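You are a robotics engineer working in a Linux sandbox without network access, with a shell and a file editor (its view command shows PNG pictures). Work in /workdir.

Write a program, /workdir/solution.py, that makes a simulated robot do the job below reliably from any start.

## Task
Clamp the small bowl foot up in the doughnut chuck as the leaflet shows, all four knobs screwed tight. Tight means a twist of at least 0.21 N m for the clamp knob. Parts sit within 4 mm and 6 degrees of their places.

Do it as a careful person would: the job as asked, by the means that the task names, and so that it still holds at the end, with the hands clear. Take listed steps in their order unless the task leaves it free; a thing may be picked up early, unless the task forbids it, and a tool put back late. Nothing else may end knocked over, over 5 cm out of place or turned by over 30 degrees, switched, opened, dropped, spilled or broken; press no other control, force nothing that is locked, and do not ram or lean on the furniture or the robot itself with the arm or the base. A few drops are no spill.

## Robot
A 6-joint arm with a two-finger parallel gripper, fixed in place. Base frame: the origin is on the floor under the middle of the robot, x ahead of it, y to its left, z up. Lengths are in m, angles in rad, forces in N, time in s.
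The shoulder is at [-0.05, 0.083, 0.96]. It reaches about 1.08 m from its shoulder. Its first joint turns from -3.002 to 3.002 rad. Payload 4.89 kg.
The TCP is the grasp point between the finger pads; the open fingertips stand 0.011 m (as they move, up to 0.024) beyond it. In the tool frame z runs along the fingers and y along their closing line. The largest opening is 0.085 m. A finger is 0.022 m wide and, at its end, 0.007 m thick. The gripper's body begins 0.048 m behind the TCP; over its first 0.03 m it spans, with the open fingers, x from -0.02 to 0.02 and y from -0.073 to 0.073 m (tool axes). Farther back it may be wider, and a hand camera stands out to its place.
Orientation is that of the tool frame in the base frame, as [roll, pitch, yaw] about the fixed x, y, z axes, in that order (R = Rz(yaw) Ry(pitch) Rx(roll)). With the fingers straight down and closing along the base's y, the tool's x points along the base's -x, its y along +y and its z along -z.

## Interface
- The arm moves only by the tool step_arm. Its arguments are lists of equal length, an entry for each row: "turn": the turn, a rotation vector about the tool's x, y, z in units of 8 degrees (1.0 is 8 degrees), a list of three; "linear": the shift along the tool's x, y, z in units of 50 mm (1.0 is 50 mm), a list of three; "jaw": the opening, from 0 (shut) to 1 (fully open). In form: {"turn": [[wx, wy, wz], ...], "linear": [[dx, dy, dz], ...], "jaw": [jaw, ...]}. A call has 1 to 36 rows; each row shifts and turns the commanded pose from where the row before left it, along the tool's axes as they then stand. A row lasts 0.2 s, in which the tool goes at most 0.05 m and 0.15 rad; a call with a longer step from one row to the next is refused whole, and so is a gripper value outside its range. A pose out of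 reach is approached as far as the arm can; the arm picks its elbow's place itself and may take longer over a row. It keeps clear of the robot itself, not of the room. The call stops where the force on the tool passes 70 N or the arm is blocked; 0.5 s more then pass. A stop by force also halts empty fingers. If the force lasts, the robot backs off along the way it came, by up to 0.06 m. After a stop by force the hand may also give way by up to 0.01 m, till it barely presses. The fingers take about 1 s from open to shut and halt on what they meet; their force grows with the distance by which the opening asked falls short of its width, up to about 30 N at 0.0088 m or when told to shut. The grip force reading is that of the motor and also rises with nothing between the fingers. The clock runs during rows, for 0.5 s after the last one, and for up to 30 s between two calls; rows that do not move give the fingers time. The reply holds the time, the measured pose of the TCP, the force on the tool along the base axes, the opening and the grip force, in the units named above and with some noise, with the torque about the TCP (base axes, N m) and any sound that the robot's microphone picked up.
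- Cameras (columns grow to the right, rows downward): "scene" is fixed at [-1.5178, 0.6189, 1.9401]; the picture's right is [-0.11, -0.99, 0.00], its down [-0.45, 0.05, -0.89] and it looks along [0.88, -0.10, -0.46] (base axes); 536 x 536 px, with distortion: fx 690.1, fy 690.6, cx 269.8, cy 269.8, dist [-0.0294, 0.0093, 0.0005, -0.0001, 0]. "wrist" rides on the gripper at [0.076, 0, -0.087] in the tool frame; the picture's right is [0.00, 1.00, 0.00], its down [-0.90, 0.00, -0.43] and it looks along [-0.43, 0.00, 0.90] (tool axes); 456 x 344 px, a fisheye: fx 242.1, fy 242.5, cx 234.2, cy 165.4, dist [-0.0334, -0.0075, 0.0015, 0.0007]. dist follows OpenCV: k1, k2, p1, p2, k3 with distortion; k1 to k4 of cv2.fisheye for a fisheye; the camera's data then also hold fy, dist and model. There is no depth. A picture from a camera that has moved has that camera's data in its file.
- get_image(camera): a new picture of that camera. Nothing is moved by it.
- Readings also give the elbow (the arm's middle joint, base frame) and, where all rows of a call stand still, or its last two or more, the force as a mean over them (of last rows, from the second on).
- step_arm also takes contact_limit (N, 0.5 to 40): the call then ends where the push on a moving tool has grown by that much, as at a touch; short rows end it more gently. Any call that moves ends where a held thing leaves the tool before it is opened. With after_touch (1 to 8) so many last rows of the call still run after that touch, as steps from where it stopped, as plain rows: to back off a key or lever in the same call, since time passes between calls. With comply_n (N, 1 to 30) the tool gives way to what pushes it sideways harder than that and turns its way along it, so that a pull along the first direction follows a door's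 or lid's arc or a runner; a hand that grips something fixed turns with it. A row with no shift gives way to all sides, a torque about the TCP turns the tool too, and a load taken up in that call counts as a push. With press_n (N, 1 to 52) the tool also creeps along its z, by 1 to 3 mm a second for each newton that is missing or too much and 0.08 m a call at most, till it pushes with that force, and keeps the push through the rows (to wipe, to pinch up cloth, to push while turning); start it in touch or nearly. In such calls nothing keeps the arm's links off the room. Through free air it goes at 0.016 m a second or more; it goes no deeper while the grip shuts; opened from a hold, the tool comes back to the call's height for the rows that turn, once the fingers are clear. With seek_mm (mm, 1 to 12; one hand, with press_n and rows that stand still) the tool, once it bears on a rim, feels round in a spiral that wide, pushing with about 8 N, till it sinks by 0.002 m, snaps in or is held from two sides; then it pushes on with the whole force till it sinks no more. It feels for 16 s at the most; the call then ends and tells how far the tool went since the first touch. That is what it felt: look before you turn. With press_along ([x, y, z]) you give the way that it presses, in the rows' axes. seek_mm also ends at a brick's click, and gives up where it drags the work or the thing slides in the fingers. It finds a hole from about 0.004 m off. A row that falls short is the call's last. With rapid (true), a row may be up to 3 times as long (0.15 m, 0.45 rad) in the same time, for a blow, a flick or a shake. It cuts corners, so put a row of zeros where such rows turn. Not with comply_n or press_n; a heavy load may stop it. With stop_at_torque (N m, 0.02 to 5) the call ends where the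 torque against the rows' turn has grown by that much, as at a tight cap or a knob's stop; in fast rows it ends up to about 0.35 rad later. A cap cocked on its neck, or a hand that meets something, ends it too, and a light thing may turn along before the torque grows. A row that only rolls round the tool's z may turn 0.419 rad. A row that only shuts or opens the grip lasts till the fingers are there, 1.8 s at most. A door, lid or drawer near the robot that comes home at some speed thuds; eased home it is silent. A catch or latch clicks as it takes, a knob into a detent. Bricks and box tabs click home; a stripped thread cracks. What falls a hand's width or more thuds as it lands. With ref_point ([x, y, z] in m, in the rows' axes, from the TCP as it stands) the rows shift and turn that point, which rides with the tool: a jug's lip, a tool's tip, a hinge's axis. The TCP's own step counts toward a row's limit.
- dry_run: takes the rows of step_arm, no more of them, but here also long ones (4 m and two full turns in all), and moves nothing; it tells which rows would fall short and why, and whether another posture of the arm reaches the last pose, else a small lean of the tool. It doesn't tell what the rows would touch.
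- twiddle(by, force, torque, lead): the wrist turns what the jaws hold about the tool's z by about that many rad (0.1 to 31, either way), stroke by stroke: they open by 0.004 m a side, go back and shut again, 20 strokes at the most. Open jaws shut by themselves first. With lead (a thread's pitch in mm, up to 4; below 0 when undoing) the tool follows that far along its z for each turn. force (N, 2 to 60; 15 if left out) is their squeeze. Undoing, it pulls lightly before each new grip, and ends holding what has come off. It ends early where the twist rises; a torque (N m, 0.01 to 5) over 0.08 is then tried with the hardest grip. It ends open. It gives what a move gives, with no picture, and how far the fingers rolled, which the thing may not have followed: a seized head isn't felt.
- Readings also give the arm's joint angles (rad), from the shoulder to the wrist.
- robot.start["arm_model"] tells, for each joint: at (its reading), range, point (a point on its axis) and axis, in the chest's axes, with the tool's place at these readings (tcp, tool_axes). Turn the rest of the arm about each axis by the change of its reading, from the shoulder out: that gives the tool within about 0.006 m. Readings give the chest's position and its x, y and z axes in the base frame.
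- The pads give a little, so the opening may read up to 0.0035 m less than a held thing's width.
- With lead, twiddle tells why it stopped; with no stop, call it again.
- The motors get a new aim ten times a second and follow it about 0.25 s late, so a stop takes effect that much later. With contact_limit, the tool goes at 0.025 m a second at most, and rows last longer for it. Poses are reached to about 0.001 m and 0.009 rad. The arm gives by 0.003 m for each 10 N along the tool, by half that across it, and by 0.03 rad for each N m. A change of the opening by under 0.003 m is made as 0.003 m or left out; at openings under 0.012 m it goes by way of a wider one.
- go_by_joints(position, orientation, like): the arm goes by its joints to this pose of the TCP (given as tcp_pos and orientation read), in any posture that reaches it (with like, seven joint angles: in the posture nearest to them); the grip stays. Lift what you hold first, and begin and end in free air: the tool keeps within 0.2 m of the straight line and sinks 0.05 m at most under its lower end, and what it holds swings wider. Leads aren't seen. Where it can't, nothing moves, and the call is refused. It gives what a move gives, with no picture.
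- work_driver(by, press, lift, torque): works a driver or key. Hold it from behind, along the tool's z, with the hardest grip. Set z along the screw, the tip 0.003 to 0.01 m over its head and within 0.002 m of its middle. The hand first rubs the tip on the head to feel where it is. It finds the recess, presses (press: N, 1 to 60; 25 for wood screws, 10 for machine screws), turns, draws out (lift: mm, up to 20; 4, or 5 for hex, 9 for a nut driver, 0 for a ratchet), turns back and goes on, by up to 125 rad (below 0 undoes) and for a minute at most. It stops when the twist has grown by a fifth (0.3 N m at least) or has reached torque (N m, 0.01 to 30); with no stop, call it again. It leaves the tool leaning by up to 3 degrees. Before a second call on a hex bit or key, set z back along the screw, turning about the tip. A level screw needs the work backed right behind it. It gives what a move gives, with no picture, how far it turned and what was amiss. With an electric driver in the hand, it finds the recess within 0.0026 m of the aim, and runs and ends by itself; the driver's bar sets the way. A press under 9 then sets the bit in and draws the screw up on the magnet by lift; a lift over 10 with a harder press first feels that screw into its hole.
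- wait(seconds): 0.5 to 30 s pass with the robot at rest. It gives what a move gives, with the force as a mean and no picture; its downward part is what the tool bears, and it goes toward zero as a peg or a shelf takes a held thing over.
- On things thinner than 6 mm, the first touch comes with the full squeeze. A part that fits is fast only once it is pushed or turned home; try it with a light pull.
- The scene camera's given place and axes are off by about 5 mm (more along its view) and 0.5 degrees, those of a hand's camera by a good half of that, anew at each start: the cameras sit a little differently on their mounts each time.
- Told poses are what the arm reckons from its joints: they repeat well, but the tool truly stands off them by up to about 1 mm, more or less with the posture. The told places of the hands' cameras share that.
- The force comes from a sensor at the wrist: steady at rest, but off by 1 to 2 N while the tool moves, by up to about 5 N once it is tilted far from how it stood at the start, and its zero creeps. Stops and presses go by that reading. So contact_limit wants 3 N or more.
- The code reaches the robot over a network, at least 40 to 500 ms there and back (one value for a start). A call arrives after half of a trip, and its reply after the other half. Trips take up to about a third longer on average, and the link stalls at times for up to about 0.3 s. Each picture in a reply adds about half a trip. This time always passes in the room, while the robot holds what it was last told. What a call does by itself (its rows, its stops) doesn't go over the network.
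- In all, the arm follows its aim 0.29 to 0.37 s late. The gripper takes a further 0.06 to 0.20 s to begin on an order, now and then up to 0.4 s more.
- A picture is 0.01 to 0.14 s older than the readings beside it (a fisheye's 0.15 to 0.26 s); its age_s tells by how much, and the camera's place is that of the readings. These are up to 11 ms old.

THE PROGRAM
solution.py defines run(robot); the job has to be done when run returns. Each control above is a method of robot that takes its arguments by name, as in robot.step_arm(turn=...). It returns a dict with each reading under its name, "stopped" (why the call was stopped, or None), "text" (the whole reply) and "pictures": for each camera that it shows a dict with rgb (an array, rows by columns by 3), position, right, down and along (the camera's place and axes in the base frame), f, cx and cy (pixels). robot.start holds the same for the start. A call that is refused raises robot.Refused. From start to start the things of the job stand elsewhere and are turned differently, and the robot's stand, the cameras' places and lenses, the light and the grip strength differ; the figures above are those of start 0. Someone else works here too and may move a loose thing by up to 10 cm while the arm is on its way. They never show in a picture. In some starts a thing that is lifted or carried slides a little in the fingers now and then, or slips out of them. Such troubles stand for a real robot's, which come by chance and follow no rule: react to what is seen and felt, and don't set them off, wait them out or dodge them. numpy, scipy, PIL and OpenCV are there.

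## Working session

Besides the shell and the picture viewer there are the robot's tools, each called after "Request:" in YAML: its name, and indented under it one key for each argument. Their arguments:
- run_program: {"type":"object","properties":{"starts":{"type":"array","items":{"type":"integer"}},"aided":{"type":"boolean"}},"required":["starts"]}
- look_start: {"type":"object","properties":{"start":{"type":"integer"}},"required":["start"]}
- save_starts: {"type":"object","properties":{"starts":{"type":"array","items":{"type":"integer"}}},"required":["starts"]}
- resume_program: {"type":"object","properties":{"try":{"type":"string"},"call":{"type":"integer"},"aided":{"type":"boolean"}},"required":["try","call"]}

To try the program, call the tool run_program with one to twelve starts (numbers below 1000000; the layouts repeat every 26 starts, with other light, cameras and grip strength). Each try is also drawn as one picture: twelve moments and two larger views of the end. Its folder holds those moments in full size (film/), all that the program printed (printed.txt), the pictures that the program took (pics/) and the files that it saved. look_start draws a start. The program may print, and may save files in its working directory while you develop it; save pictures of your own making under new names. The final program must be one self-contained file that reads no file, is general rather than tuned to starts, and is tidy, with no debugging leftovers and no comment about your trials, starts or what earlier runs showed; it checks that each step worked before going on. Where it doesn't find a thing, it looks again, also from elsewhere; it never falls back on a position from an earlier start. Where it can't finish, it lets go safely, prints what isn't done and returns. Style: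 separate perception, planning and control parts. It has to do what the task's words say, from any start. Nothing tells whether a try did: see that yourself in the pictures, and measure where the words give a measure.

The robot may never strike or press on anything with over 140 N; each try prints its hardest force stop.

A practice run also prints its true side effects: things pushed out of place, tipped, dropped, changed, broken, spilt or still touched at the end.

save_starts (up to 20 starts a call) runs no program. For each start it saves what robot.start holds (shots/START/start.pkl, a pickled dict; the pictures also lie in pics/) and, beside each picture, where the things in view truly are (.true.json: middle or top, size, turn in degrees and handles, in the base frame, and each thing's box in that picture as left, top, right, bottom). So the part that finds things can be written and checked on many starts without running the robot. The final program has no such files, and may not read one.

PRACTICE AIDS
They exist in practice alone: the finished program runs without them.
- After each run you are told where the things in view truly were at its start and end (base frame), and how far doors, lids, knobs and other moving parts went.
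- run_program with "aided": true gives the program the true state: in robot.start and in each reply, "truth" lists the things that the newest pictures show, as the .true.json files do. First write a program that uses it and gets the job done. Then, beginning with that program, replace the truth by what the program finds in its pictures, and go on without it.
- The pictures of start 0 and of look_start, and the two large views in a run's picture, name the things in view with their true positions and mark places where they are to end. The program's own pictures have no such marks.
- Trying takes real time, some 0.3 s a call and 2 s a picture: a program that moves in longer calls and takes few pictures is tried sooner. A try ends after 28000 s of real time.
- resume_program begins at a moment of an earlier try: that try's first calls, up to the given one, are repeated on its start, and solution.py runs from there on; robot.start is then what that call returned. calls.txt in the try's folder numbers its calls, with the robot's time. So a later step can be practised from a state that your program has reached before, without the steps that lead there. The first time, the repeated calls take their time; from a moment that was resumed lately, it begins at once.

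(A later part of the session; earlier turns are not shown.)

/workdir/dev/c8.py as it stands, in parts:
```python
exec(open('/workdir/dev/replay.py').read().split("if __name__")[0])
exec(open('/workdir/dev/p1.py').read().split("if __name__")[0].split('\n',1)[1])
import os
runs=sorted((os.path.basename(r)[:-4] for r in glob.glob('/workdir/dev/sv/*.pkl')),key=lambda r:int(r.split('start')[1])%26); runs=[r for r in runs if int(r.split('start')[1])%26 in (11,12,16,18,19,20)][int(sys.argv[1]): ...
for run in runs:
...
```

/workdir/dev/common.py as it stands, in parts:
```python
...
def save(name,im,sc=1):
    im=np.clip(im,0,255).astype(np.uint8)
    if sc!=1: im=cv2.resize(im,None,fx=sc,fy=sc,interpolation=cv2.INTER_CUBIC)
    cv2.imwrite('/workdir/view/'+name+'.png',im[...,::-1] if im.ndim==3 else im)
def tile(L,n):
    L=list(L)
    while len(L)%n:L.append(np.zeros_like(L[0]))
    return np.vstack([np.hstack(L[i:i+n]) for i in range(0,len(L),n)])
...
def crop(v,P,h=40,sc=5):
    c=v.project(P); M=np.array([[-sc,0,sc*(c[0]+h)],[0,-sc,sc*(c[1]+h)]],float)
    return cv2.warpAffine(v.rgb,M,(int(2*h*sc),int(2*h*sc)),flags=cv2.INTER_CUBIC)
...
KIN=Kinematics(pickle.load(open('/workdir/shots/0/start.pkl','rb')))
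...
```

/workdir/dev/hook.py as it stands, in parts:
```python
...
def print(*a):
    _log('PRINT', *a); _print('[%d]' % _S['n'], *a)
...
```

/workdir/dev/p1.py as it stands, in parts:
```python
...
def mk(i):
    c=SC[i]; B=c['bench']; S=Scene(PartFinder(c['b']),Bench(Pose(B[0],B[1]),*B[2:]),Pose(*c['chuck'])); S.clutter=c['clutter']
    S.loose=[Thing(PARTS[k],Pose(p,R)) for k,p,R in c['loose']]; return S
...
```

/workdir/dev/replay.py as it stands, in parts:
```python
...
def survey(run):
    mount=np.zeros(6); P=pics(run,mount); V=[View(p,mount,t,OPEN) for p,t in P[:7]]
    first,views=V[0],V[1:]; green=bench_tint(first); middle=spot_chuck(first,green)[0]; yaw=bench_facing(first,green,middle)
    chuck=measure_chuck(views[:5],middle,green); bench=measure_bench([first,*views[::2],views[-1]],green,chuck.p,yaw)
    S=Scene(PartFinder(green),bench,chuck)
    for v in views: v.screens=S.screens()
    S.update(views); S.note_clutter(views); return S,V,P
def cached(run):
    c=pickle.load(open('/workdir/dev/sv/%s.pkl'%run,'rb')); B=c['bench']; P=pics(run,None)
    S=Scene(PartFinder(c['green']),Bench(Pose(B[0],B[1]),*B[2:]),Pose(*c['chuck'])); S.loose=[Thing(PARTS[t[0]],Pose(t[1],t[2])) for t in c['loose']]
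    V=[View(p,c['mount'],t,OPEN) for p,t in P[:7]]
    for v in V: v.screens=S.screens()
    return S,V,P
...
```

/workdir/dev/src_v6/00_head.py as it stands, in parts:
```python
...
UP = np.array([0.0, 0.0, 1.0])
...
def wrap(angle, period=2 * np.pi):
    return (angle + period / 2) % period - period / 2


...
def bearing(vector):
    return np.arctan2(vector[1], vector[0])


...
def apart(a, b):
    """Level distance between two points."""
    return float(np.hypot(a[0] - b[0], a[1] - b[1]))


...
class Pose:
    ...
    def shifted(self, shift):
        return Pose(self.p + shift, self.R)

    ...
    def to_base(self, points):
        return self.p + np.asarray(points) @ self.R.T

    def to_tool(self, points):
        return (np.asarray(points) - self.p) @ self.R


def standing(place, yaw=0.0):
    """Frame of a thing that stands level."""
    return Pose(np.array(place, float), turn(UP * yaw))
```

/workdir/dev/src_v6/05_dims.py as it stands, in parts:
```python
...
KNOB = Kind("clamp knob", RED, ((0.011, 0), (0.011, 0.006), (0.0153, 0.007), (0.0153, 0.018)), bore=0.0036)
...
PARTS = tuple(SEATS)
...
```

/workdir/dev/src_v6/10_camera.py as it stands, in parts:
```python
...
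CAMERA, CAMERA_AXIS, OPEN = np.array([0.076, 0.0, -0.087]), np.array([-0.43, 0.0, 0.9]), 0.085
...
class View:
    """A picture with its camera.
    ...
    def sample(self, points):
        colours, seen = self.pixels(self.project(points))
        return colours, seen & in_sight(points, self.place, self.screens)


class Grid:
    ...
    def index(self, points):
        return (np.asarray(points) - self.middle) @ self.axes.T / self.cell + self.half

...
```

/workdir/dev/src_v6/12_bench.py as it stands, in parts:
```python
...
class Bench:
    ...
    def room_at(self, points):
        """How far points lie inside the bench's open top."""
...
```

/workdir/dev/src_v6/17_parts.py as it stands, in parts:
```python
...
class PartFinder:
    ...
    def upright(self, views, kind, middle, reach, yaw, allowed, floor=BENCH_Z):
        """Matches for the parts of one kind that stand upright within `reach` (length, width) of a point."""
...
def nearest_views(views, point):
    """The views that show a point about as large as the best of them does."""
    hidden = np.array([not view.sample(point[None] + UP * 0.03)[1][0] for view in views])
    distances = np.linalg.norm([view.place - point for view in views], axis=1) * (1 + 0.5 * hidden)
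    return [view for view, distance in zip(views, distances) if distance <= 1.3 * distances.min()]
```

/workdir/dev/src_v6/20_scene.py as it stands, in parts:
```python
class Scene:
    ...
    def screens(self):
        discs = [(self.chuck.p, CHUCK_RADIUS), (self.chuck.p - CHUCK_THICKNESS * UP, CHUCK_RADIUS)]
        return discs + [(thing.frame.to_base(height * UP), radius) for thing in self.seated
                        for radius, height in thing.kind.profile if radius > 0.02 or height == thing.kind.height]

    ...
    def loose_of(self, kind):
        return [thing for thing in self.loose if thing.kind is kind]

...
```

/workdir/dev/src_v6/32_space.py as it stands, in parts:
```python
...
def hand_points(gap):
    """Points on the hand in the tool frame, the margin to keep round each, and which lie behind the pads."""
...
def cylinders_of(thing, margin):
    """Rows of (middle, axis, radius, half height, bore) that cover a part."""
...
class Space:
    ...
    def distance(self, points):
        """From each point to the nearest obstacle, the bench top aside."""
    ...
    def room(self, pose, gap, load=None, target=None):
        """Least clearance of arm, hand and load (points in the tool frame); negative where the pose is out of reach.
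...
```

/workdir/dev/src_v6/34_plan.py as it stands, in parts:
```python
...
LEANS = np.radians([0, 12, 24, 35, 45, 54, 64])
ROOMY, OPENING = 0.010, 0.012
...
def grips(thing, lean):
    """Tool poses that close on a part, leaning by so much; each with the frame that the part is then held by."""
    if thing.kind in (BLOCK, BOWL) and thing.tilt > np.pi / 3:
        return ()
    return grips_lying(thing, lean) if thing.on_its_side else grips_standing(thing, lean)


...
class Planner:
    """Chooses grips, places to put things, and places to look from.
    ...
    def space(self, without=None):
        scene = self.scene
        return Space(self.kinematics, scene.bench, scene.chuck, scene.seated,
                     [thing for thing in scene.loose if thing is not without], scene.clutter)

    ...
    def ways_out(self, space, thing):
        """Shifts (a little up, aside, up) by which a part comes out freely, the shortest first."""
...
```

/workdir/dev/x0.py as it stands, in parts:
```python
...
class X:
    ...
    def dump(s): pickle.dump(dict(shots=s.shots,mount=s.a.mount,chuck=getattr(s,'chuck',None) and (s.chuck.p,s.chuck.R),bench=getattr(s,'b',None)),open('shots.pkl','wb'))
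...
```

```bash
cd /workdir && cat src/40_arm.py; cat runs/039_start5216/printed.txt; ls runs/039_start5216; cat dev/common.py dev/d2.py
```

```text
# --------------------------------------------------------------------- control

class Arm:
    """Moves the tool; keeps track of the pose last commanded and of whether the fingers hold something."""

    ROWS = 36

    def __init__(self, robot, kinematics):
        self.robot, self.kinematics = robot, kinematics
        self.mount, self.held_width = np.zeros(6), 0.0
        self._read(robot.start)
        self.aim, self.jaw = self.pose, min(self.gap / OPEN, 1.0)

    def _read(self, reply):
        self.pose = Pose(np.array(reply["tcp_pos"]), Rotation.from_euler("xyz", reply["orientation"]).as_matrix())
        self.gap, self.stopped = reply["finger_gap"], reply["stopped"] or ""

    def _call(self, control, **arguments):
        try:
            reply = control(**arguments)
        except self.robot.Refused as refusal:
            raise Trouble(f"a move was refused ({refusal})") from refusal
        self._read(reply)
        return reply

    def _rows(self, poses, **options):
        turns, shifts, last = [], [], self.aim
        for pose in poses:
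            turns.append((turn_vector(last.R.T @ pose.R) / np.radians(8)).tolist())
            shifts.append((last.to_tool(pose.p) / 0.05).tolist())
            last = pose
        self._call(self.robot.step_arm, turn=turns, linear=shifts, jaw=[self.jaw] * len(poses), **options)
        self.aim = self.pose if self.stopped else last
        if self.held_width and (self.gap < self.held_width / 3 or "left the tool" in self.stopped):
            self.held_width = 0.0
            raise Slipped("the part left the fingers")

    def _follow(self, poses):
        """Through these poses in free air, and at rest in the last."""
        poses = poses + [poses[-1]] * 2
        for first in range(0, len(poses), self.ROWS):
            self._rows(poses[first:first + self.ROWS])
            if self.stopped:
                raise Trouble(f"the arm was {self.stopped}")
        # In free air the tool stands within one motor step of what was commanded.
        shift, twist = self.pose.p - self.aim.p, turn_vector(self.pose.R @ self.aim.R.T)
        self.aim = Pose(self.pose.p - np.clip(shift, -0.0007, 0.0007),
                        turn(twist - np.clip(twist, -0.006, 0.006)) @ self.aim.R)

    def travel(self, *corners, step=0.028):
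        for way in (corners, corners[-1:]):
            self._follow(self.kinematics.through([self.aim, *way], step) or [self.aim])
            if self.pose.near(corners[-1], 0.003, 0.03):
                return
        raise Trouble("the arm fell short of its pose")

    def align(self, pose, point):
        """Goes to a near pose, and trims till this point of the tool frame stands plumb over its place."""
        self.travel(pose, step=0.01)
        for _ in range(3):
            miss = at_height(pose.to_base(point) - self.pose.to_base(point), 0.0)
            if np.linalg.norm(miss) < 0.0006:
                return
            self._follow([self.aim.shifted(0.7 * miss)])

    def feel(self, shift, limit=4.0):
        """Straight along `shift` till the tool touches something; True if it did."""
        start, count = self.aim, int(np.clip(np.ceil(np.linalg.norm(shift) / 0.004), 1, self.ROWS))
        self._rows([start.shifted(shift * (row + 1) / count) for row in range(count)], contact_limit=limit)
        if "row's line" in self.stopped:
            self.aim = start.shifted(unit(shift) * (unit(shift) @ (self.pose.p - start.p)))
        return bool(self.stopped)

    def creep(self, place, limit):
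        """Straight to a place where there may be little room; a touch on the way is a trouble."""
        if np.linalg.norm(place - self.aim.p) > 0.0004 and self.feel(place - self.aim.p, limit):
            raise Trouble("the hand touched something on its way")

    def reach_for(self, place):
        """Like `creep`, but the fingertips may brush what the part stands on at the very end."""
        way = place - self.aim.p
        if self.feel(way, 6):
            if np.linalg.norm(place - self.pose.p) > 0.003:
                raise Trouble("the hand touched something on its way")
            self._follow([self.aim.shifted(-0.001 * unit(way))])

    def seek(self):
        """Presses down lightly and feels round for the hole or peg that the held part should meet."""
        self._rows([self.aim] * 2, press_n=8, seek_mm=4, press_along=(-UP @ self.aim.R).tolist())
        self.aim = self.pose

    def open_to(self, gap):
        self.held_width, self.jaw = 0.0, min(gap / OPEN, 1.0)
        if abs(self.gap - gap) > 0.001:
            self._rows([self.aim] * 3)

    def shut_on(self, width):
        self.jaw = 0.0
        self._rows([self.aim] * 3)
        if not -0.005 < self.gap - width < 0.003:
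            raise Trouble(f"the fingers shut to {self.gap * 1000:.0f} mm instead of {width * 1000:.0f} mm")
        self.held_width = self.gap

    def screw(self, angle, torque, lead):
        """Turns what is between the fingers; returns the angle rolled and whether the torque was reached."""
        reply = self._call(self.robot.twiddle, by=angle, force=15, torque=torque, lead=lead * 1000)
        self.aim, self.held_width, self.jaw = self.pose, 0.0, min(self.gap / OPEN, 1.0)
        if "shut on nothing" in reply["text"]:
            raise Slipped("the knob left the fingers")
        return abs(reply.get("fingers rolled", 0.0)), "rose to the torque" in reply["text"]

    def look(self):
        picture = self.robot.get_image(camera="wrist")["pictures"]["wrist"]
        return View(picture, self.mount, self.pose, self.gap)
Trying again: the fingers shut to 0 mm instead of 32 mm.
Trying again: the hand has no room to take the clamp knob.
Trying again: the hand has no room to take the clamp knob.
Trying again: the hand has no room to take the clamp knob.
Trying again: the hand has no room to take the clamp knob.
Trying again: the hand has no room to take the clamp knob.
Trying again: the hand has no room to take the clamp knob.
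Trying again: the hand has no room to take the clamp knob.
Trying again: the hand has no room to take the clamp knob.
Trying again: the hand has no room to take the clamp knob.
Trying again: the hand has no room to take the clamp knob.
Trying again: the hand has no room to take the clamp knob.
Stopped: the hand has no room to take the clamp knob. Not done: clamp knob.
calls.txt
film
film.png
pics
printed.txt
solution.py
import sys,glob,pickle,json,time
sys.path.insert(0,'/workdir/dev')
import build
exec(compile(build.source(),'src','exec'),globals())
np.set_printoptions(precision=4,suppress=True,linewidth=200)
RUNS=sorted(glob.glob('/workdir/runs/00[89]_*')+glob.glob('/workdir/runs/010_*'),key=lambda r:int(r.split('start')[-1])%26)
def load(r):
    d=pickle.load(open(r+'/shots.pkl','rb')); m=np.zeros(6)
    d['views']=[View(s['pic'],m,Pose(s['p'],s['R']),s['gap']) for s in d['shots']]; d['mount']=m
    d['V']={}
    for s,v in zip(d['shots'],d['views']): d['V'].setdefault(s['tag'],v); v.tag=s['tag']
    d['start']=int(r.split('start')[-1]); return d
def save(name,im,sc=1):
    im=np.clip(im,0,255).astype(np.uint8)
    if sc!=1: im=cv2.resize(im,None,fx=sc,fy=sc,interpolation=cv2.INTER_CUBIC)
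    cv2.imwrite('/workdir/view/'+name+'.png',im[...,::-1] if im.ndim==3 else im)
def tile(L,n):
    L=list(L)
    while len(L)%n:L.append(np.zeros_like(L[0]))
    return np.vstack([np.hstack(L[i:i+n]) for i in range(0,len(L),n)])
def loadc(r):
    d=load(r); c=pickle.load(open('/workdir/dev/calib.pkl','rb'))[r]; d['mount'][:]=c[:6]; d['frame']=standing(c[6:9],c[9]); d['bench']=bench_tint(d['V']['first']); return d
def truth_of(d,n): return [np.array(t['centre']) for t in d['truth'] if n in t['name'].split() and ('stop' in t['name'] or n!='sleeve') and ('clamp' in t['name'] or n not in('knob','ring'))]
def crop(v,P,h=40,sc=5):
    c=v.project(P); M=np.array([[-sc,0,sc*(c[0]+h)],[0,-sc,sc*(c[1]+h)]],float)
    return cv2.warpAffine(v.rgb,M,(int(2*h*sc),int(2*h*sc)),flags=cv2.INTER_CUBIC)
NAMES={BLOCK:'block',PAD:'pad',BOWL:'bowl',COLLAR:'collar',SLEEVE:'sleeve',RING:'ring',KNOB:'knob'}
KIN=Kinematics(pickle.load(open('/workdir/shots/0/start.pkl','rb')))
def scene_of(d,truth=True):
    b=d['bench']; V=[d['V'][k] for k in ('s0','s1','s2','s3','s4')]
    S=Scene(PartFinder(b),measure_bench(V+[d['V']['first']],b,d['frame'].p,d['yaw']),d['frame'])
    for v in V: v.screens=S.screens()
    S.update(V)
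    for k in PARTS:
        for t in truth_of(d,NAMES[k]):
            if all(apart(t,q.middle)>.01 for q in S.loose_of(k)): S.loose.append(Thing(k,standing(at_height(t,.74))))
    S.note_clutter(V); return S
def loadrun(r):
    d=pickle.load(open(glob.glob('/workdir/runs/'+r+'*')[0]+'/shots.pkl','rb')); c=d['scene']; B=c['bench']
    th=lambda t:t and Thing(PARTS[t[0]],Pose(t[1],t[2]))
    d['finder']=PartFinder(c['green'])
    def scene(i):
        s=d['shots'][i]; S=Scene(d['finder'],Bench(Pose(B[0],B[1]),*B[2:]),Pose(*c['chuck'])); S.clutter=c['clutter']
        S.seated=[th(t) for t in s['seated'] or []]; S.loose=[th(t) for t in s['loose'] or []]; return S
    def view(i):
        s=d['shots'][i]; pic=dict(s['pic']); pic['rgb']=cv2.imdecode(pic['rgb'],1)
        v=View(pic,d['mount'],Pose(s['p'],s['R']),s['gap']); v.screens=scene(i).screens(); v.tag=s['tag']; v.load=th(s['load']); v.truth=s['truth']; return v
    d['view']=view; d['sc']=scene; return d
def overlay(v,P,found,h=60,sc=4,frame=None):
    im=np.ascontiguousarray(np.clip(crop(v,P,h,sc)*1.3,0,255).astype(np.uint8)); c=v.project(P)
    for e in found:
        for q in e.spots: cv2.circle(im,tuple(int(x) for x in sc*(c+h-q)),1,(0,255,0),-1)
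        if frame is not None and len(e.points):
            for q in v.project(frame.to_base(e.points)): cv2.circle(im,tuple(int(x) for x in sc*(c+h-q)),1,(255,255,0),-1)
    return im
exec(open('/workdir/dev/replay.py').read().split("if __name__")[0])
run=sys.argv[1]
S,V,P=survey(run); B=S.bench
calls=[l.split() for l in open('/workdir/runs/%s/calls.txt'%run)]
idx=[i for i,c in enumerate(calls) if c[-1]=='get_image']
out=[]
for n,((p,t),i) in enumerate(zip(P,idx)):
    c=np.array(p['position']); a=np.array(p['along']); f=c+a*(0.75-c[2])/a[2]
    out.append('%d[c%d %ss] z%.2f at(%.2f,%.2f)'%(n,i+1,calls[i][1][:-2],t.p[2],*B.frame.to_tool(f)[:2]))
print('  '.join(out[7:]))
```

```bash
cd /workdir && export OMP_NUM_THREADS=1 OPENBLAS_NUM_THREADS=1 && cat > dev/e1.py <<'E'
exec(open('/workdir/dev/replay.py').read().split("if __name__")[0])
S,V,P=survey('039_start5216'); B=S.bench
print(B.low,B.high,B.cards, 'chuck yaw rel', np.degrees(wrap(bearing(S.chuck.R[:,0])-B.yaw,np.pi/2)), S.chuck.p, np.degrees(B.yaw))
for t in S.loose: print(t.kind.name,np.round(B.frame.to_tool(t.middle),3))
ims=[P[i][0]['rgb'] for i in (7,8,9,10,11,12)]
save('e1',tile(ims,3))
k=min(S.loose_of(KNOB),key=lambda t:apart(t.middle,B.frame.to_base([0.11,-0.07,0])))
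k.frame=standing([0.641,0.548,0.74])
Pl=Planner(KIN,S); sp=Pl.space(k)
print('ways',len(Pl.ways_out(sp,k)))
for lean in LEANS:
    out=[]
    for grip,frame in grips(k,lean):
        target=np.array(cylinders_of(k,0.0))
        backing=[grip.shifted(-b*grip.R[:,2]) for b in (0,0.015,0.035,0.07)]
        r=min(sp.room(b,0.0315+OPENING,target=target) for b in backing)
        out.append((round(r*1000,1),round(np.degrees(wrap(grip.yaw-B.yaw)))))
    print(round(np.degrees(lean)),sorted(out,reverse=True)[:6])
E
python3 dev/e1.py
```

```text
[-0.2   -0.395] [0.27   0.9859] [(np.float64(0.145), np.float64(-0.185), np.float64(0.25000000000000006)), (np.float64(0.15000000000000002), np.float64(0.64), np.float64(0.9450000000000002))] chuck yaw rel 44.77680569953179 [0.5868 0.4465 0.7959] 45.25965884116207
centring block [ 0.183 -0.305  0.02 ]
rim pad [0.064 0.474 0.004]
bowl [-0.12  -0.148  0.03 ]
cork collar [-0.113  0.486  0.004]
stop sleeve [-0.142 -0.334  0.031]
stop sleeve [-0.121 -0.262  0.031]
stop sleeve [-0.081 -0.29   0.031]
stop sleeve [ 0.105 -0.192  0.031]
clamp ring [-0.006  0.259  0.006]
clamp knob [-0.171  0.275  0.009]
clamp knob [-0.145  0.032  0.009]
clamp knob [-0.037  0.105  0.009]
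clamp knob [ 0.107 -0.064  0.009]
ways 4
0 [(np.float64(-2.5), 30), (np.float64(-2.5), 15), (np.float64(-2.8), 0), (np.float64(-8.2), -150), (np.float64(-9.5), 150), (np.float64(-9.5), 135)]
12 [(np.float64(-1.6), 30), (np.float64(-2.5), 0), (np.float64(-4.1), 15), (np.float64(-4.9), 45), (np.float64(-5.5), 15), (np.float64(-5.5), -165)]
24 [(-10.0, 165), (-10.0, 165), (np.float64(-10.6), 180), (np.float64(-10.6), 45), (np.float64(-10.6), 30), (np.float64(-10.6), 15)]
35 [(-10.0, 180), (-10.0, 165), (-10.0, 165), (-10.0, 150), (-10.0, 135), (-10.0, 30)]
45 [(-10.0, 180), (-10.0, 165), (-10.0, 165), (-10.0, 150), (-10.0, 135), (-10.0, 120)]
54 [(-10.0, 180), (-10.0, 165), (-10.0, 165), (-10.0, 150), (-10.0, 135), (-10.0, 120)]
64 [(-10.0, 180), (-10.0, 180), (-10.0, 165), (-10.0, 165), (-10.0, 150), (-10.0, 135)]
```

View /workdir/view/e1.png

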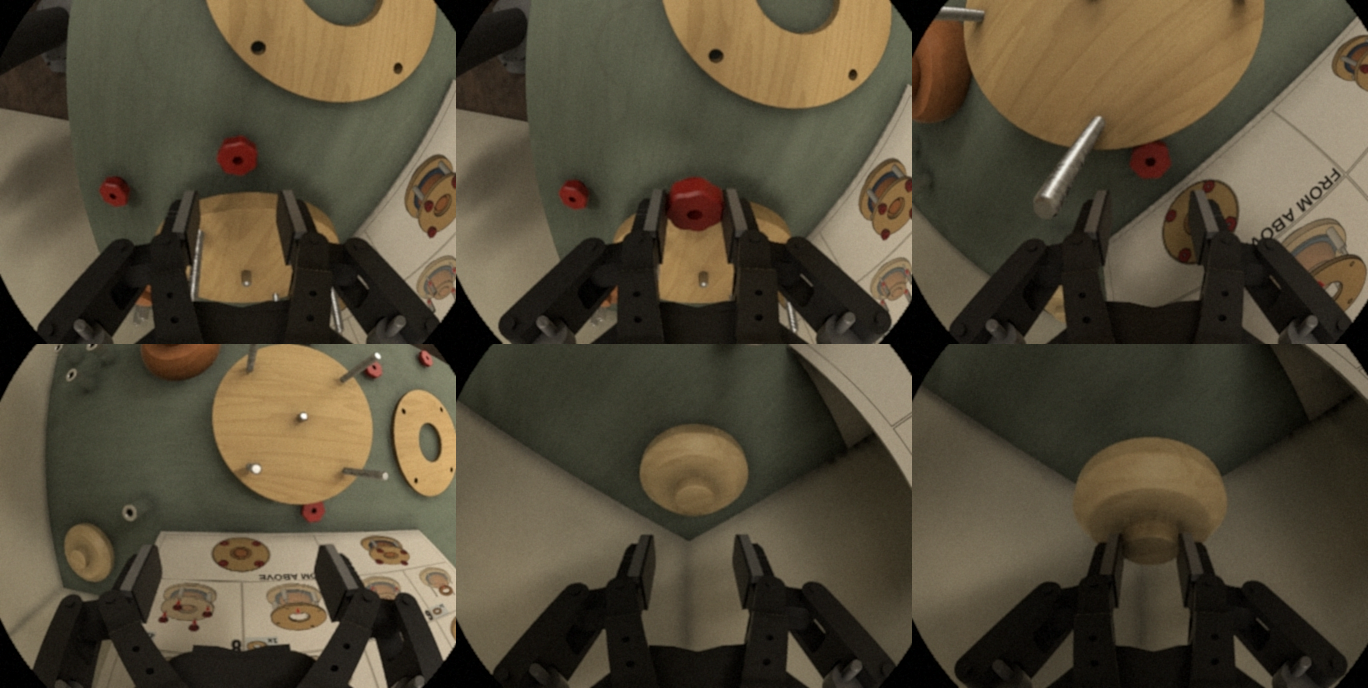

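```bash
cd /workdir && export OMP_NUM_THREADS=1 OPENBLAS_NUM_THREADS=1 && cat > dev/e2.py <<'E'
exec(open('/workdir/dev/replay.py').read().split("if __name__")[0])
S,V,P=survey('039_start5216'); B=S.bench
mount=V[1].mount
for i,gap in ((9,0.0435),(10,OPEN)):
    v=View(P[i][0],mount,P[i][1],gap); v.screens=S.screens()
    print(i,np.round(B.frame.to_tool(P[i][1].p),3),[(np.round(B.frame.to_tool(m.thing.middle),3),m.hits) for m in S.finder.upright([v],KNOB,B.frame.to_base([.1,0,0]),(.2,.2),B.yaw,S.in_work_area)])
k=min(S.loose_of(KNOB),key=lambda t:apart(t.middle,B.frame.to_base([0.11,-0.07,0])))
k.frame=standing([0.641,0.548,0.74])
Pl=Planner(KIN,S); sp=Pl.space(k)
for lean in LEANS[:2]:
  for grip,frame in grips(k,lean):
    y=round(np.degrees(wrap(grip.yaw-B.yaw)))
    if y in (0,15,30):
        for b in (0,0.015,0.035,0.07):
            pose=grip.shifted(-b*grip.R[:,2]); pts,mar,beh=hand_points(0.044); d=sp.distance(pose.to_base(pts))-mar
            o=np.argsort(d)[:1]
            print(round(np.degrees(lean)),y,b,[(round(d[j]*1000,1),np.round(pts[j],3).tolist(),np.round(B.frame.to_tool(pose.to_base(pts[j])),3).tolist()) for j in o])
E
python3 dev/e2.py; sed -n 20,45p runs/039_start5216/calls.txt
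```

```text
9 [ 0.106 -0.064  0.098] [(array([ 0.107, -0.065,  0.009]), 55)]
10 [ 0.104 -0.07   0.208] [(array([-0.106,  0.134,  0.009]), 40), (array([0.111, 0.032, 0.009]), 48)]
0 0 0 [(np.float64(-2.9), [0.014, -0.031, -0.016], [0.096, 0.002, 0.045])]
0 0 0.015 [(np.float64(1.7), [0.014, -0.031, -0.016], [0.096, 0.002, 0.06])]
0 0 0.035 [(np.float64(2.1), [0.011, -0.031, 0.018], [0.099, 0.002, 0.046])]
0 0 0.07 [(np.float64(19.8), [0.011, -0.031, 0.023], [0.099, 0.002, 0.076])]
0 15 0 [(np.float64(-2.3), [0.02, -0.01, -0.027], [0.093, 0.018, 0.056])]
0 15 0.015 [(np.float64(4.4), [0.014, -0.02, -0.016], [0.102, 0.01, 0.06])]
0 15 0.035 [(np.float64(8.6), [0.011, -0.022, 0.011], [0.105, 0.009, 0.052])]
0 15 0.07 [(np.float64(19.7), [0.02, 0.034, -0.027], [0.082, 0.061, 0.126])]
0 30 0 [(np.float64(-2.3), [0.02, 0.01, -0.027], [0.088, 0.032, 0.056])]
0 30 0.015 [(np.float64(1.9), [0.014, 0.031, -0.016], [0.083, 0.053, 0.06])]
0 30 0.035 [(np.float64(4.1), [0.011, 0.026, 0.023], [0.088, 0.051, 0.041])]
0 30 0.07 [(np.float64(11.8), [0.02, 0.045, -0.05], [0.071, 0.062, 0.148])]
12 0 0 [(np.float64(-8.1), [0.014, -0.042, -0.016], [0.09, -0.009, 0.043])]
12 0 0.015 [(np.float64(-4.3), [0.011, -0.036, -0.003], [0.093, -0.003, 0.045])]
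12 0 0.035 [(np.float64(-4.6), [0.011, -0.036, 0.011], [0.091, -0.003, 0.051])]
12 0 0.07 [(np.float64(1.8), [0.02, 0.022, -0.05], [0.063, 0.055, 0.143])]
12 0 0 [(np.float64(-2.5), [0.08, 0.0, -0.097], [0.055, 0.033, 0.142])]
12 0 0.015 [(np.float64(0.4), [-0.053, 0.018, -0.083], [0.186, 0.051, 0.115])]
12 0 0.035 [(np.float64(3.9), [-0.053, 0.018, -0.083], [0.19, 0.051, 0.135])]
12 0 0.07 [(np.float64(10.0), [-0.053, 0.018, -0.083], [0.197, 0.051, 0.169])]
12 15 0 [(np.float64(-5.3), [0.02, 0.022, -0.027], [0.077, 0.047, 0.053])]
12 15 0.015 [(np.float64(-2.0), [0.023, 0.032, -0.1], [0.055, 0.051, 0.138])]
12 15 0.035 [(np.float64(-1.1), [0.02, 0.03, -0.082], [0.057, 0.05, 0.14])]
12 15 0.07 [(np.float64(-4.7), [0.02, 0.034, -0.039], [0.058, 0.054, 0.132])]
12 15 0 [(np.float64(-4.1), [-0.053, -0.018, -0.083], [0.185, 0.034, 0.1])]
12 15 0.015 [(np.float64(-1.4), [-0.053, -0.018, -0.083], [0.188, 0.035, 0.115])]
12 15 0.035 [(np.float64(2.2), [-0.053, -0.018, -0.083], [0.192, 0.036, 0.135])]
12 15 0.07 [(np.float64(8.5), [-0.053, -0.018, -0.083], [0.199, 0.038, 0.169])]
12 30 0 [(np.float64(-6.9), [0.014, 0.031, -0.016], [0.077, 0.05, 0.043])]
12 30 0.015 [(np.float64(-5.4), [0.02, 0.045, -0.05], [0.057, 0.054, 0.09])]
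12 30 0.035 [(np.float64(-5.4), [0.011, 0.045, -0.071], [0.057, 0.054, 0.131])]
12 30 0.07 [(np.float64(-4.5), [0.011, 0.045, -0.042], [0.056, 0.054, 0.137])]
12 30 0 [(np.float64(-1.6), [-0.053, -0.018, -0.083], [0.182, 0.053, 0.1])]
12 30 0.015 [(np.float64(1.4), [-0.053, -0.018, -0.083], [0.185, 0.055, 0.115])]
12 30 0.035 [(np.float64(5.4), [-0.053, -0.018, -0.083], [0.188, 0.057, 0.135])]
12 30 0.07 [(np.float64(12.4), [-0.053, -0.018, -0.083], [0.194, 0.06, 0.169])]
20 52.3 s step_arm
21 53.9 s step_arm
22 55.8 s step_arm
23 57.7 s step_arm
24 57.9 s get_image
25 63.5 s step_arm
26 66.4 s step_arm
27 68.1 s step_arm
28 70.8 s step_arm
29 77.5 s step_arm
30 77.8 s get_image
31 80.0 s step_arm
32 84.5 s step_arm
33 86.7 s step_arm
34 88.9 s step_arm
35 91.4 s step_arm
36 96.0 s step_arm
37 98.1 s step_arm
38 98.4 s get_image
39 110.0 s step_arm
40 112.1 s step_arm
41 112.3 s get_image
42 114.6 s step_arm
43 119.0 s step_arm
44 121.2 s step_arm
45 123.2 s step_arm
```

```bash
cd /workdir && export OMP_NUM_THREADS=1 OPENBLAS_NUM_THREADS=1 && ls dev/sv | tr '\n' ' '; ls runs | tail -30 | tr '\n' ' '; cat src/14_edges.py src/12_bench.py; for r in runs/037_* runs/039_*; do echo $r $(grep -c . $r/printed.txt) $(head -2 $r/printed.txt | cut -c1-90| tr '\n' '|') $(tail -1 $r/calls.txt); done
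```

```text
022_start52.pkl 022_start53.pkl 022_start54.pkl 022_start55.pkl 023_start56.pkl 023_start57.pkl 023_start58.pkl 023_start59.pkl 023_start60.pkl 023_start61.pkl 023_start62.pkl 023_start63.pkl 024_start64.pkl 024_start65.pkl 024_start66.pkl 024_start67.pkl 024_start68.pkl 024_start69.pkl 024_start70.pkl 024_start71.pkl 025_start88.pkl 025_start93.pkl 025_start95.pkl 025_start96.pkl 026_start104.pkl 026_start106.pkl 035_start164.pkl 035_start165.pkl 035_start166.pkl 035_start167.pkl 035_start168.pkl 035_start169.pkl 035_start170.pkl 035_start171.pkl 035_start172.pkl 035_start173.pkl 035_start174.pkl 035_start175.pkl 036_start176.pkl 036_start177.pkl 036_start178.pkl 036_start179.pkl 036_start180.pkl 036_start181.pkl 036_start182.pkl 036_start183.pkl 036_start184.pkl 036_start185.pkl 036_start186.pkl 036_start187.pkl 037_start2600.pkl 037_start2601.pkl 037_start2602.pkl 037_start2603.pkl 037_start2604.pkl 037_start2605.pkl 037_start2606.pkl 037_start2607.pkl 037_start2608.pkl 037_start2609.pkl 037_start2610.pkl 037_start2611.pkl 036_start185 036_start186 036_start187 037_start2600 037_start2601 037_start2602 037_start2603 037_start2604 037_start2605 037_start2606 037_start2607 037_start2608 037_start2609 037_start2610 037_start2611 038_start2606 038_start2608 038_start2611 039_start5206 039_start5208 039_start5211 039_start5212 039_start5213 039_start5214 039_start5215 039_start5216 039_start5217 039_start5218 039_start5219 039_start5220 

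# Mixes of red, green and blue in which an edge is sought.
COLOUR = np.array([[1.0, -1.0, 0.0], [0.35, 0.35, -0.7], [0.12, 0.12, 0.12]])
HUE = COLOUR[:2]
BRIGHTNESS = np.full((1, 3), 1 / 3)


@dataclass
class Edges:
    """Points of a model's outline (in its own frame) and the lines on which a view shows them.

    `inside` and `outside` are the tints beside each edge; `sought` counts the points that were in sight.
    """
    view: View
    sought: int
    points: np.ndarray
    spots: np.ndarray
    normals: np.ndarray
    inside: np.ndarray
    outside: np.ndarray

    def only(self, keep):
        return Edges(self.view, self.sought, self.points[keep], self.spots[keep], self.normals[keep],
                     self.inside[keep], self.outside[keep])

    def misses(self, frame):
        """Pixels by which the model, standing at `frame`, misses the edges."""
        return np.sum((self.view.project(frame.to_base(self.points)) - self.spots) * self.normals, -1)


def all_misses(found, frame):
    return np.concatenate([edges.misses(frame) for edges in found] + [np.zeros(0)])


def picture_normals(view, frame, line):
    """Picture positions of a line's points, and the directions that lead out of the model there."""
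    points, tangents, outward = line
    spots = view.project(frame.to_base(points))
    normals = unit(view.project(frame.to_base(points + 1e-4 * tangents)) - spots)[:, ::-1] * [1, -1]
    out = view.project(frame.to_base(points + 1e-4 * outward)) - spots
    return spots, normals * np.sign(np.sum(normals * out, -1))[:, None]


def find_edges(view, frame, line, span, mix=COLOUR):
    """The strongest edge within `span` pixels of each point of a line (points, tangents, outward)."""
    points = line[0]
    spots, normals = picture_normals(view, frame, line)
    offsets = np.arange(-span - 2.5, span + 2.6, 0.5)
    across = spots[:, None] + offsets[:, None] * normals[:, None]
    beside = np.array([-0.7, 0, 0.7])[:, None, None, None] * (normals[:, ::-1] * [1, -1])[:, None]
    colours, seen = view.pixels(across + beside)
    colours, seen = colours.mean(0), seen.all((0, 2)) & in_sight(frame.to_base(points), view.place, view.screens)
    slope = np.linalg.norm(ndimage.gaussian_filter1d(colours @ mix.T, 1.4, axis=1, order=1), axis=-1) * 2
    peak, rows = 5 + slope[:, 5:-5].argmax(1), np.arange(len(points))
    before, top, after = (slope[rows, peak + step] for step in (-1, 0, 1))
    exact = offsets[peak] + 0.25 * (before - after) / np.minimum(before - 2 * top + after, -1e-6)
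    edges = Edges(view, int(seen.sum()), points, spots + exact[:, None] * normals, normals,
                  tint(colours[rows, peak - 5]), tint(colours[rows, peak + 5]))
    return edges.only(seen & (top >= np.maximum(before, after)) & (top > 1.5))


def circle(radius, height, count, hole=False, middle=0.0):
    outward = heading(np.arange(count) * 2 * np.pi / count)
    return np.array([middle + outward * radius + UP * height, np.cross(UP, outward), -outward if hole else outward])


def wall_in_view(view, frame, line, depth):
    """Pixels by which the wall under a rim shows beyond that rim; negative where it is turned away."""
    spots, normals = picture_normals(view, frame, line)
    return np.sum((view.project(frame.to_base(line[0] - UP * depth)) - spots) * normals, -1)


def rod_sides(view, frame, foot, radius, heights):
    side = unit(np.cross(UP, frame.to_tool(view.place) - foot))
    outward = np.repeat([side, -side], len(heights), axis=0)
    points = foot + outward * radius + np.tile(heights, 2)[:, None] * UP
    return np.array([points, np.broadcast_to(UP, points.shape), outward])


def bright_band(view, frame, kind):
    """The outline of what shines on a steel tube that lies on its side: the band that mirrors the room above."""
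    middle = bearing(unit(frame.to_tool(view.place) * [1, 1, 0]) + frame.R[2])
    normals = heading(middle + np.linspace(-0.9, 0.9, 9))
    around, heights = np.cross(UP, normals), np.linspace(0.06, 0.94, 12) * kind.height
    ends = [(normals[index] * kind.radius + UP * height, around[index], way * UP)
            for height, way in ((0, -1), (kind.height, 1)) for index in range(1, 8)]
    sides = [(normals[index] * kind.radius + UP * height, UP, way * around[index])
             for index, way in ((0, -1), (-1, 1)) for height in heights]
    return np.swapaxes(ends + sides, 0, 1)


def silhouette(view, frame, profile, count):
    """The outline of a turned shape in any pose, without the bridges over its hollows."""
    around = 72
    surface = np.concatenate([circle(radius, height, around)[0] for radius, height in profile])
    eye, middle = frame.to_tool(view.place), surface.mean(0)
    sight = unit(middle - eye)
    across = np.linalg.svd(sight[None])[2][1:]
    flat = (surface - eye) @ across.T / ((surface - eye) @ sight)[:, None]
    start = cv2.convexHull(flat.astype(np.float32), returnPoints=False)[:, 0]
    end = np.roll(start, -1)
    reached = np.r_[0, np.cumsum(np.linalg.norm(flat[end] - flat[start], axis=1))]
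    piece, part = np.divmod(np.interp(np.arange(count) / count * reached[-1], reached, np.arange(len(reached))), 1)
    start, end = start[piece.astype(int)], end[piece.astype(int)]
    tangents = surface[end] - surface[start]
    points = surface[start] + part[:, None] * tangents
    outward = unit(np.cross(tangents, points - eye))
    outward *= np.sign(np.sum(outward * (points - middle), -1))[:, None]
    return np.array([points, unit(tangents), outward])[:, np.abs(start // around - end // around) <= 1]


def likeness(shade, material, spread, darkest=-0.6):
    """0 to 1: how well tints (as differences from the bench's) match a material."""
    miss = np.sum((shade[..., :2] - material[:2]) ** 2, -1)
    return np.exp(-miss / (2 * spread ** 2)) * (shade[..., 2] > material[2] + darkest)


def bench_tint(view):
    """Tint of the bench top: the greenest large patch at bench height within the arm's reach."""
    points = Grid(np.zeros(3), 1.1, 1.1, 0.006).points(BENCH_Z)
    colours, seen = view.sample(points)
    tints = tint(cv2.blur(colours, (3, 3)))
    tints = tints[ndimage.binary_erosion(seen) & (tints[..., 2] > 3.7) & (tints[..., 1] < 0.05)
                  & (np.linalg.norm(points[..., :2], axis=-1) > 0.35)]
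    if len(tints) < 500:
        return None
    warmth = tints[:, 0] + 0.5 * tints[:, 1]
    middle = np.median(tints[warmth <= np.percentile(warmth, 12)], 0)
    for _ in range(6):
        miss = np.linalg.norm(tints[:, :2] - middle[:2], axis=1)
        middle = np.median(tints[miss <= max(0.04, miss.min())], 0)
    return middle


def spot_chuck(view, bench):
    """Rough middle of the whole wooden disc that is the chuck, and a score from 0 to 1."""
    grid = Grid(np.zeros(3), 1.15, 1.15, 0.005)
    points = grid.points(CHUCK_Z)
    colours, seen = view.sample(points)
    wood = likeness(tint(cv2.blur(colours, (3, 3))) - bench, WOOD, 0.09) * seen
    score = (0.5 * grid.ring_mean(wood, 0.04, CHUCK_RADIUS) + 0.5 * grid.ring_mean(wood, 0, 0.035)
             - 0.7 * grid.ring_mean(wood, CHUCK_RADIUS + 0.005, CHUCK_RADIUS + 0.03))
    score[np.abs(np.linalg.norm(points[..., :2], axis=-1) - 0.7) > 0.35] = 0
    best = np.unravel_index(score.argmax(), score.shape)
    return points[best], float(score[best])


def bare_bench(view, bench, grid):
    """Cells in which a view shows bare bench."""
    colours, seen = view.sample(grid.points(BENCH_Z))
    shade = tint(cv2.blur(colours, (3, 3))) - bench
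    return seen & (np.linalg.norm(shade[..., :2], axis=-1) < 0.06) & (np.abs(shade[..., 2] + 0.3) < 0.7)


def plain_bench(view, bench, grid):
    """Cells near the camera that look like the bench round them, whose tint drifts with the light."""
    points = grid.points(BENCH_Z)
    colours, seen = view.sample(points)
    shade = tint(cv2.blur(colours, (3, 3))) - bench
    green = seen & (np.linalg.norm(shade[..., :2], axis=-1) < 0.1)
    around = grid.ring_mean(shade * green[..., None], 0, 0.04) / (grid.ring_mean(green, 0, 0.04)[..., None] + 0.01)
    near = np.linalg.norm(points - view.place, axis=-1) < 0.6
    return green & near & (np.linalg.norm((shade - around) * [1, 1, 0.1], axis=-1) < 0.06)


def large_patches(mask, least):
    """The patches of a mask that are not thin and have at least so many cells."""
    labels, _ = ndimage.label(ndimage.binary_opening(mask, iterations=2))
    return (labels > 0) & (np.bincount(labels.ravel()) >= least)[labels]


def bench_cells(views, bench, grid):
    """Cells of bare bench, in patches that reach to near the grid's middle."""
    bare = large_patches(np.any([bare_bench(view, bench, grid) for view in views], 0), 0.01 / grid.cell ** 2)
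    labels, _ = ndimage.label(bare)
    near = np.linalg.norm(grid.points(0.0) - grid.middle, axis=-1) < 0.25
    if not (bare & near).any():
        raise Trouble("no bench in view")
    return np.isin(labels, labels[bare & near])


def bench_facing(view, bench, chuck):
    """Yaw that looks straight across the bench: square to its edge on the robot's side."""
    grid = Grid(chuck, 0.6, 0.6, 0.005)
    cells = np.argwhere(bench_cells([view], bench, grid))
    points = grid.point(cells, 0.0)
    yaws = bearing(chuck) + np.radians(np.arange(-50, 50, 0.5))
    depths = points @ heading(yaws).T
    fronts = np.percentile(depths, 0.2, axis=0)
    return yaws[np.argmax(np.sum(depths < fronts + 0.02, axis=0))]


@dataclass
class Bench:
    """The bench top, in a frame whose x runs across it, away from the robot.

    Walls are taken to stand at its back and at its ends. `cards` holds the
    leaflets that lean on it, each as (foot's x, right end's y, left end's y).
    """
    frame: Pose
    low: np.ndarray
    high: np.ndarray
    cards: list

    @property
    def yaw(self):
        return bearing(self.frame.R[:, 0])

    def room_at(self, points):
        """How far points lie inside the bench's open top."""
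        flat = self.frame.to_tool(points)[..., :2]
        room = np.minimum(flat - self.low, self.high - flat).min(-1)
        for foot, right, left in self.cards:
            outside = np.stack([foot - flat[..., 0], right - flat[..., 1], flat[..., 1] - left])
            room = np.minimum(room, outside.max(0))
        return room


def measure_bench(views, bench, chuck, yaw):
    grid = Grid(chuck, 0.45, 1.0, 0.005, yaw)
    frame, points = standing(at_height(chuck, BENCH_Z), yaw), grid.points(BENCH_Z)
    flat = frame.to_tool(points)[..., :2]
    bare = bench_cells(views, bench, grid)
    low, high = np.percentile(flat[bare], [0.1, 99.9], axis=0)
    paper = np.any([seen & (likeness(tint(cv2.blur(colours, (2, 2))) - bench, PAPER, 0.035) > 0.4)
                    for colours, seen in (view.sample(points) for view in views)], 0)
    paper &= ~bare & np.all((flat > low + 0.02) & (flat < high - 0.04), -1)
    labels, count = ndimage.label(large_patches(ndimage.binary_closing(paper, np.ones((3, 9))), 60))
    cards = []
    for label in range(1, count + 1):
        patch = labels == label
        columns = np.flatnonzero(patch.any(0))
        nearest = flat[patch.argmax(0)[columns], columns]
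        foot = np.percentile(nearest[:, 0], 30)
        along = nearest[nearest[:, 0] < foot + 0.02, 1]
        if np.ptp(along) > 0.12:
            cards.append((foot - 0.005, along.min(), along.max()))
    return Bench(frame, low, high, cards)
runs/037_start2600 4 Trying again: the part left the fingers.|Trying again: the fingers shut to 0 mm instead of 19 mm.| 413 1690.4 s step_arm
runs/037_start2601 2 Trying again: the fingers shut to 0 mm instead of 32 mm.|Done: the bowl is clamped and all four knobs are tight.| 348 1600.8 s step_arm
runs/037_start2602 1 Done: the bowl is clamped and all four knobs are tight.| 286 1398.6 s step_arm
runs/037_start2603 1 Done: the bowl is clamped and all four knobs are tight.| 318 1417.6 s step_arm
runs/037_start2604 4 Trying again: the fingers shut to 0 mm instead of 32 mm.|Trying again: the fingers shut to 0 mm instead of 32 mm.| 343 1543.5 s step_arm
runs/037_start2605 1 Done: the bowl is clamped and all four knobs are tight.| 333 1550.5 s step_arm
runs/037_start2606 12 Trying again: the part left the fingers.|Trying again: the hand has no room to take the stop sleeve.| 215 766.2 s step_arm
runs/037_start2607 2 Trying again: the hand touched something on its way.|Done: the bowl is clamped and all four knobs are tight.| 335 1540.4 s step_arm
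runs/037_start2608 12 Trying again: the hand has no room to take the stop sleeve.|Trying again: the hand has no room to take the stop sleeve.| 151 582.0 s step_arm
runs/037_start2609 1 Done: the bowl is clamped and all four knobs are tight.| 282 1383.9 s step_arm
runs/037_start2610 2 Trying again: the part left the fingers.|Done: the bowl is clamped and all four knobs are tight.| 318 1514.5 s step_arm
runs/037_start2611 4 Trying again: no clear way for the arm.|Trying again: the part left the fingers.| 397 1682.0 s step_arm
runs/039_start5206 1 Done: the bowl is clamped and all four knobs are tight.| 326 1498.0 s step_arm
runs/039_start5208 1 Done: the bowl is clamped and all four knobs are tight.| 285 1366.5 s step_arm
runs/039_start5211 2 Trying again: the fingers shut to 0 mm instead of 32 mm.|Done: the bowl is clamped and all four knobs are tight.| 342 1609.5 s step_arm
runs/039_start5212 1 Done: the bowl is clamped and all four knobs are tight.| 292 1364.1 s step_arm
runs/039_start5213 2 Trying again: the fingers shut to 0 mm instead of 44 mm.|Done: the bowl is clamped and all four knobs are tight.| 296 1454.6 s step_arm
runs/039_start5214 2 Trying again: the fingers shut to 0 mm instead of 32 mm.|Done: the bowl is clamped and all four knobs are tight.| 320 1480.6 s step_arm
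runs/039_start5215 2 Trying again: the part left the fingers.|Done: the bowl is clamped and all four knobs are tight.| 320 1560.1 s step_arm
runs/039_start5216 13 Trying again: the fingers shut to 0 mm instead of 32 mm.|Trying again: the hand has no room to take the clamp knob.| 285 1250.8 s step_arm
runs/039_start5217 1 Done: the bowl is clamped and all four knobs are tight.| 315 1596.5 s step_arm
runs/039_start5218 2 Trying again: the part left the fingers.|Done: the bowl is clamped and all four knobs are tight.| 301 1451.7 s step_arm
runs/039_start5219 1 Done: the bowl is clamped and all four knobs are tight.| 355 1636.6 s step_arm
runs/039_start5220 12 Trying again: the hand has no room to take the clamp ring.|Trying again: the hand has no room to take the clamp ring.| 352 1298.9 s step_arm
```

```bash
cd /workdir && export OMP_NUM_THREADS=1 OPENBLAS_NUM_THREADS=1 && grep -l "dev/sv" dev/*.py; cat > dev/e3.py <<'E'
exec(open('/workdir/dev/replay.py').read().split("if __name__")[0])
import os
for r in sorted(glob.glob('/workdir/runs/039_*')):
    run=os.path.basename(r)
    S,V,P=survey(run); B=S.bench
    pickle.dump(dict(green=S.finder.bench,bench=(B.frame.p,B.frame.R,B.low,B.high,B.cards),chuck=(S.chuck.p,S.chuck.R),mount=V[1].mount,loose=[(PARTS.index(t.kind),t.frame.p,t.frame.R) for t in S.loose]),open('/workdir/dev/sv/%s.pkl'%run,'wb'))
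E
time python3 dev/e3.py
cat > dev/e4.py <<'E'
exec(open('/workdir/dev/replay.py').read().split("if __name__")[0])
exec(open('/workdir/dev/p1.py').read().split("if __name__")[0].split('\n',1)[1])
import os
runs=sorted((os.path.basename(r)[:-4] for r in glob.glob('/workdir/dev/sv/*.pkl')),key=lambda r:int(r.split('start')[1])%26)
ims=[]; seenl=set()
for run in runs:
    S,V,P=cached(run); lay=int(run.split('start')[1])%26; B=S.bench
    for t in mk(lay).loose:
        if all(apart(t.middle,q.middle)>0.012 for q in S.loose_of(t.kind)):
            top=t.frame.to_base(UP*t.kind.height)
            vis=[i for i,v in enumerate(V[1:]) if v.sample(top[None])[1][0] and np.linalg.norm(v.place-top)<0.5]
            print(lay,run,t.kind.name,np.round(B.frame.to_tool(t.middle)[:2],3),'room %.3f'%B.room_at(t.middle),vis)
            if lay not in seenl or 1:
                v=nearest_views(V[1:],t.frame.p)[0]
                im=np.ascontiguousarray(np.clip(crop(v,top,24,4)*1.3,0,255).astype(np.uint8)); cv2.putText(im,'%d'%lay,(3,14),0,0.5,(255,255,0)); ims.append(im)
save('e4',tile(ims,8))
E
python3 dev/e4.py
```

```text
dev/c2.py
dev/c6.py
dev/c7.py
dev/c8.py
dev/replay.py
0 022_start52 stop sleeve [-0.141 -0.233] room 0.059 [0, 1]
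0 022_start52 stop sleeve [ 0.167 -0.312] room 0.079 [0, 2]
0 036_start182 stop sleeve [ 0.169 -0.31 ] room 0.085 [0, 2]
0 037_start2600 stop sleeve [ 0.169 -0.314] room 0.076 [0, 2]
0 026_start104 stop sleeve [ 0.17  -0.312] room 0.078 [0, 2]
1 022_start53 stop sleeve [-0.172 -0.24 ] room 0.028 [1]
1 036_start183 stop sleeve [-0.169 -0.24 ] room 0.031 [1]
1 037_start2601 stop sleeve [-0.17 -0.24] room 0.030 [1]
3 022_start55 stop sleeve [ 0.084 -0.333] room 0.062 [0, 2]
3 037_start2603 stop sleeve [ 0.09  -0.334] room 0.061 [0, 1, 2]
3 036_start185 stop sleeve [ 0.084 -0.335] room 0.060 [0, 2]
5 036_start187 stop sleeve [ 0.233 -0.282] room 0.037 [0]
5 037_start2605 stop sleeve [ 0.234 -0.283] room 0.031 [0]
5 023_start57 stop sleeve [ 0.231 -0.285] room 0.039 [0]
6 023_start58 stop sleeve [ 0.09  -0.345] room 0.050 [0, 2]
6 037_start2606 stop sleeve [ 0.09  -0.346] room 0.044 [0, 2]
6 039_start5206 stop sleeve [ 0.089 -0.345] room 0.045 [0, 2]
7 037_start2607 stop sleeve [ 0.101 -0.31 ] room 0.080 [0, 2]
7 023_start59 stop sleeve [ 0.102 -0.311] room 0.084 [0, 2]
11 023_start63 stop sleeve [ 0.119 -0.339] room 0.056 [2]
11 035_start167 stop sleeve [ 0.118 -0.34 ] room 0.050 [2]
11 037_start2611 stop sleeve [ 0.118 -0.339] room 0.051 [2]
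11 039_start5211 stop sleeve [ 0.121 -0.338] room 0.057 [2]
14 039_start5214 stop sleeve [ 0.103 -0.353] room 0.042 [2]
14 035_start170 stop sleeve [ 0.101 -0.353] room 0.047 [2]
14 024_start66 stop sleeve [ 0.101 -0.351] room 0.044 [2]
15 035_start171 stop sleeve [-0.165 -0.31 ] room 0.035 []
15 024_start67 stop sleeve [-0.164 -0.31 ] room 0.036 []
15 039_start5215 stop sleeve [-0.161 -0.309] room 0.044 []
15 025_start93 stop sleeve [-0.164 -0.308] room 0.036 []
17 035_start173 stop sleeve [ 0.072 -0.33 ] room 0.060 [0, 1, 2]
19 024_start71 stop sleeve [-0.171 -0.355] room 0.029 []
19 035_start175 stop sleeve [-0.171 -0.357] room 0.029 []
19 039_start5219 stop sleeve [-0.173 -0.355] room 0.027 []
20 039_start5220 stop sleeve [-0.033 -0.38 ] room 0.020 [0]
23 036_start179 stop sleeve [-0.168 -0.33 ] room 0.032 []
24 036_start180 stop sleeve [ 0.077 -0.34 ] room 0.055 [0, 2]
24 036_start180 clamp knob [-0.177  0.327] room 0.023 []
real	1m7.218s
user	1m5.699s
sys	0m1.465s
```

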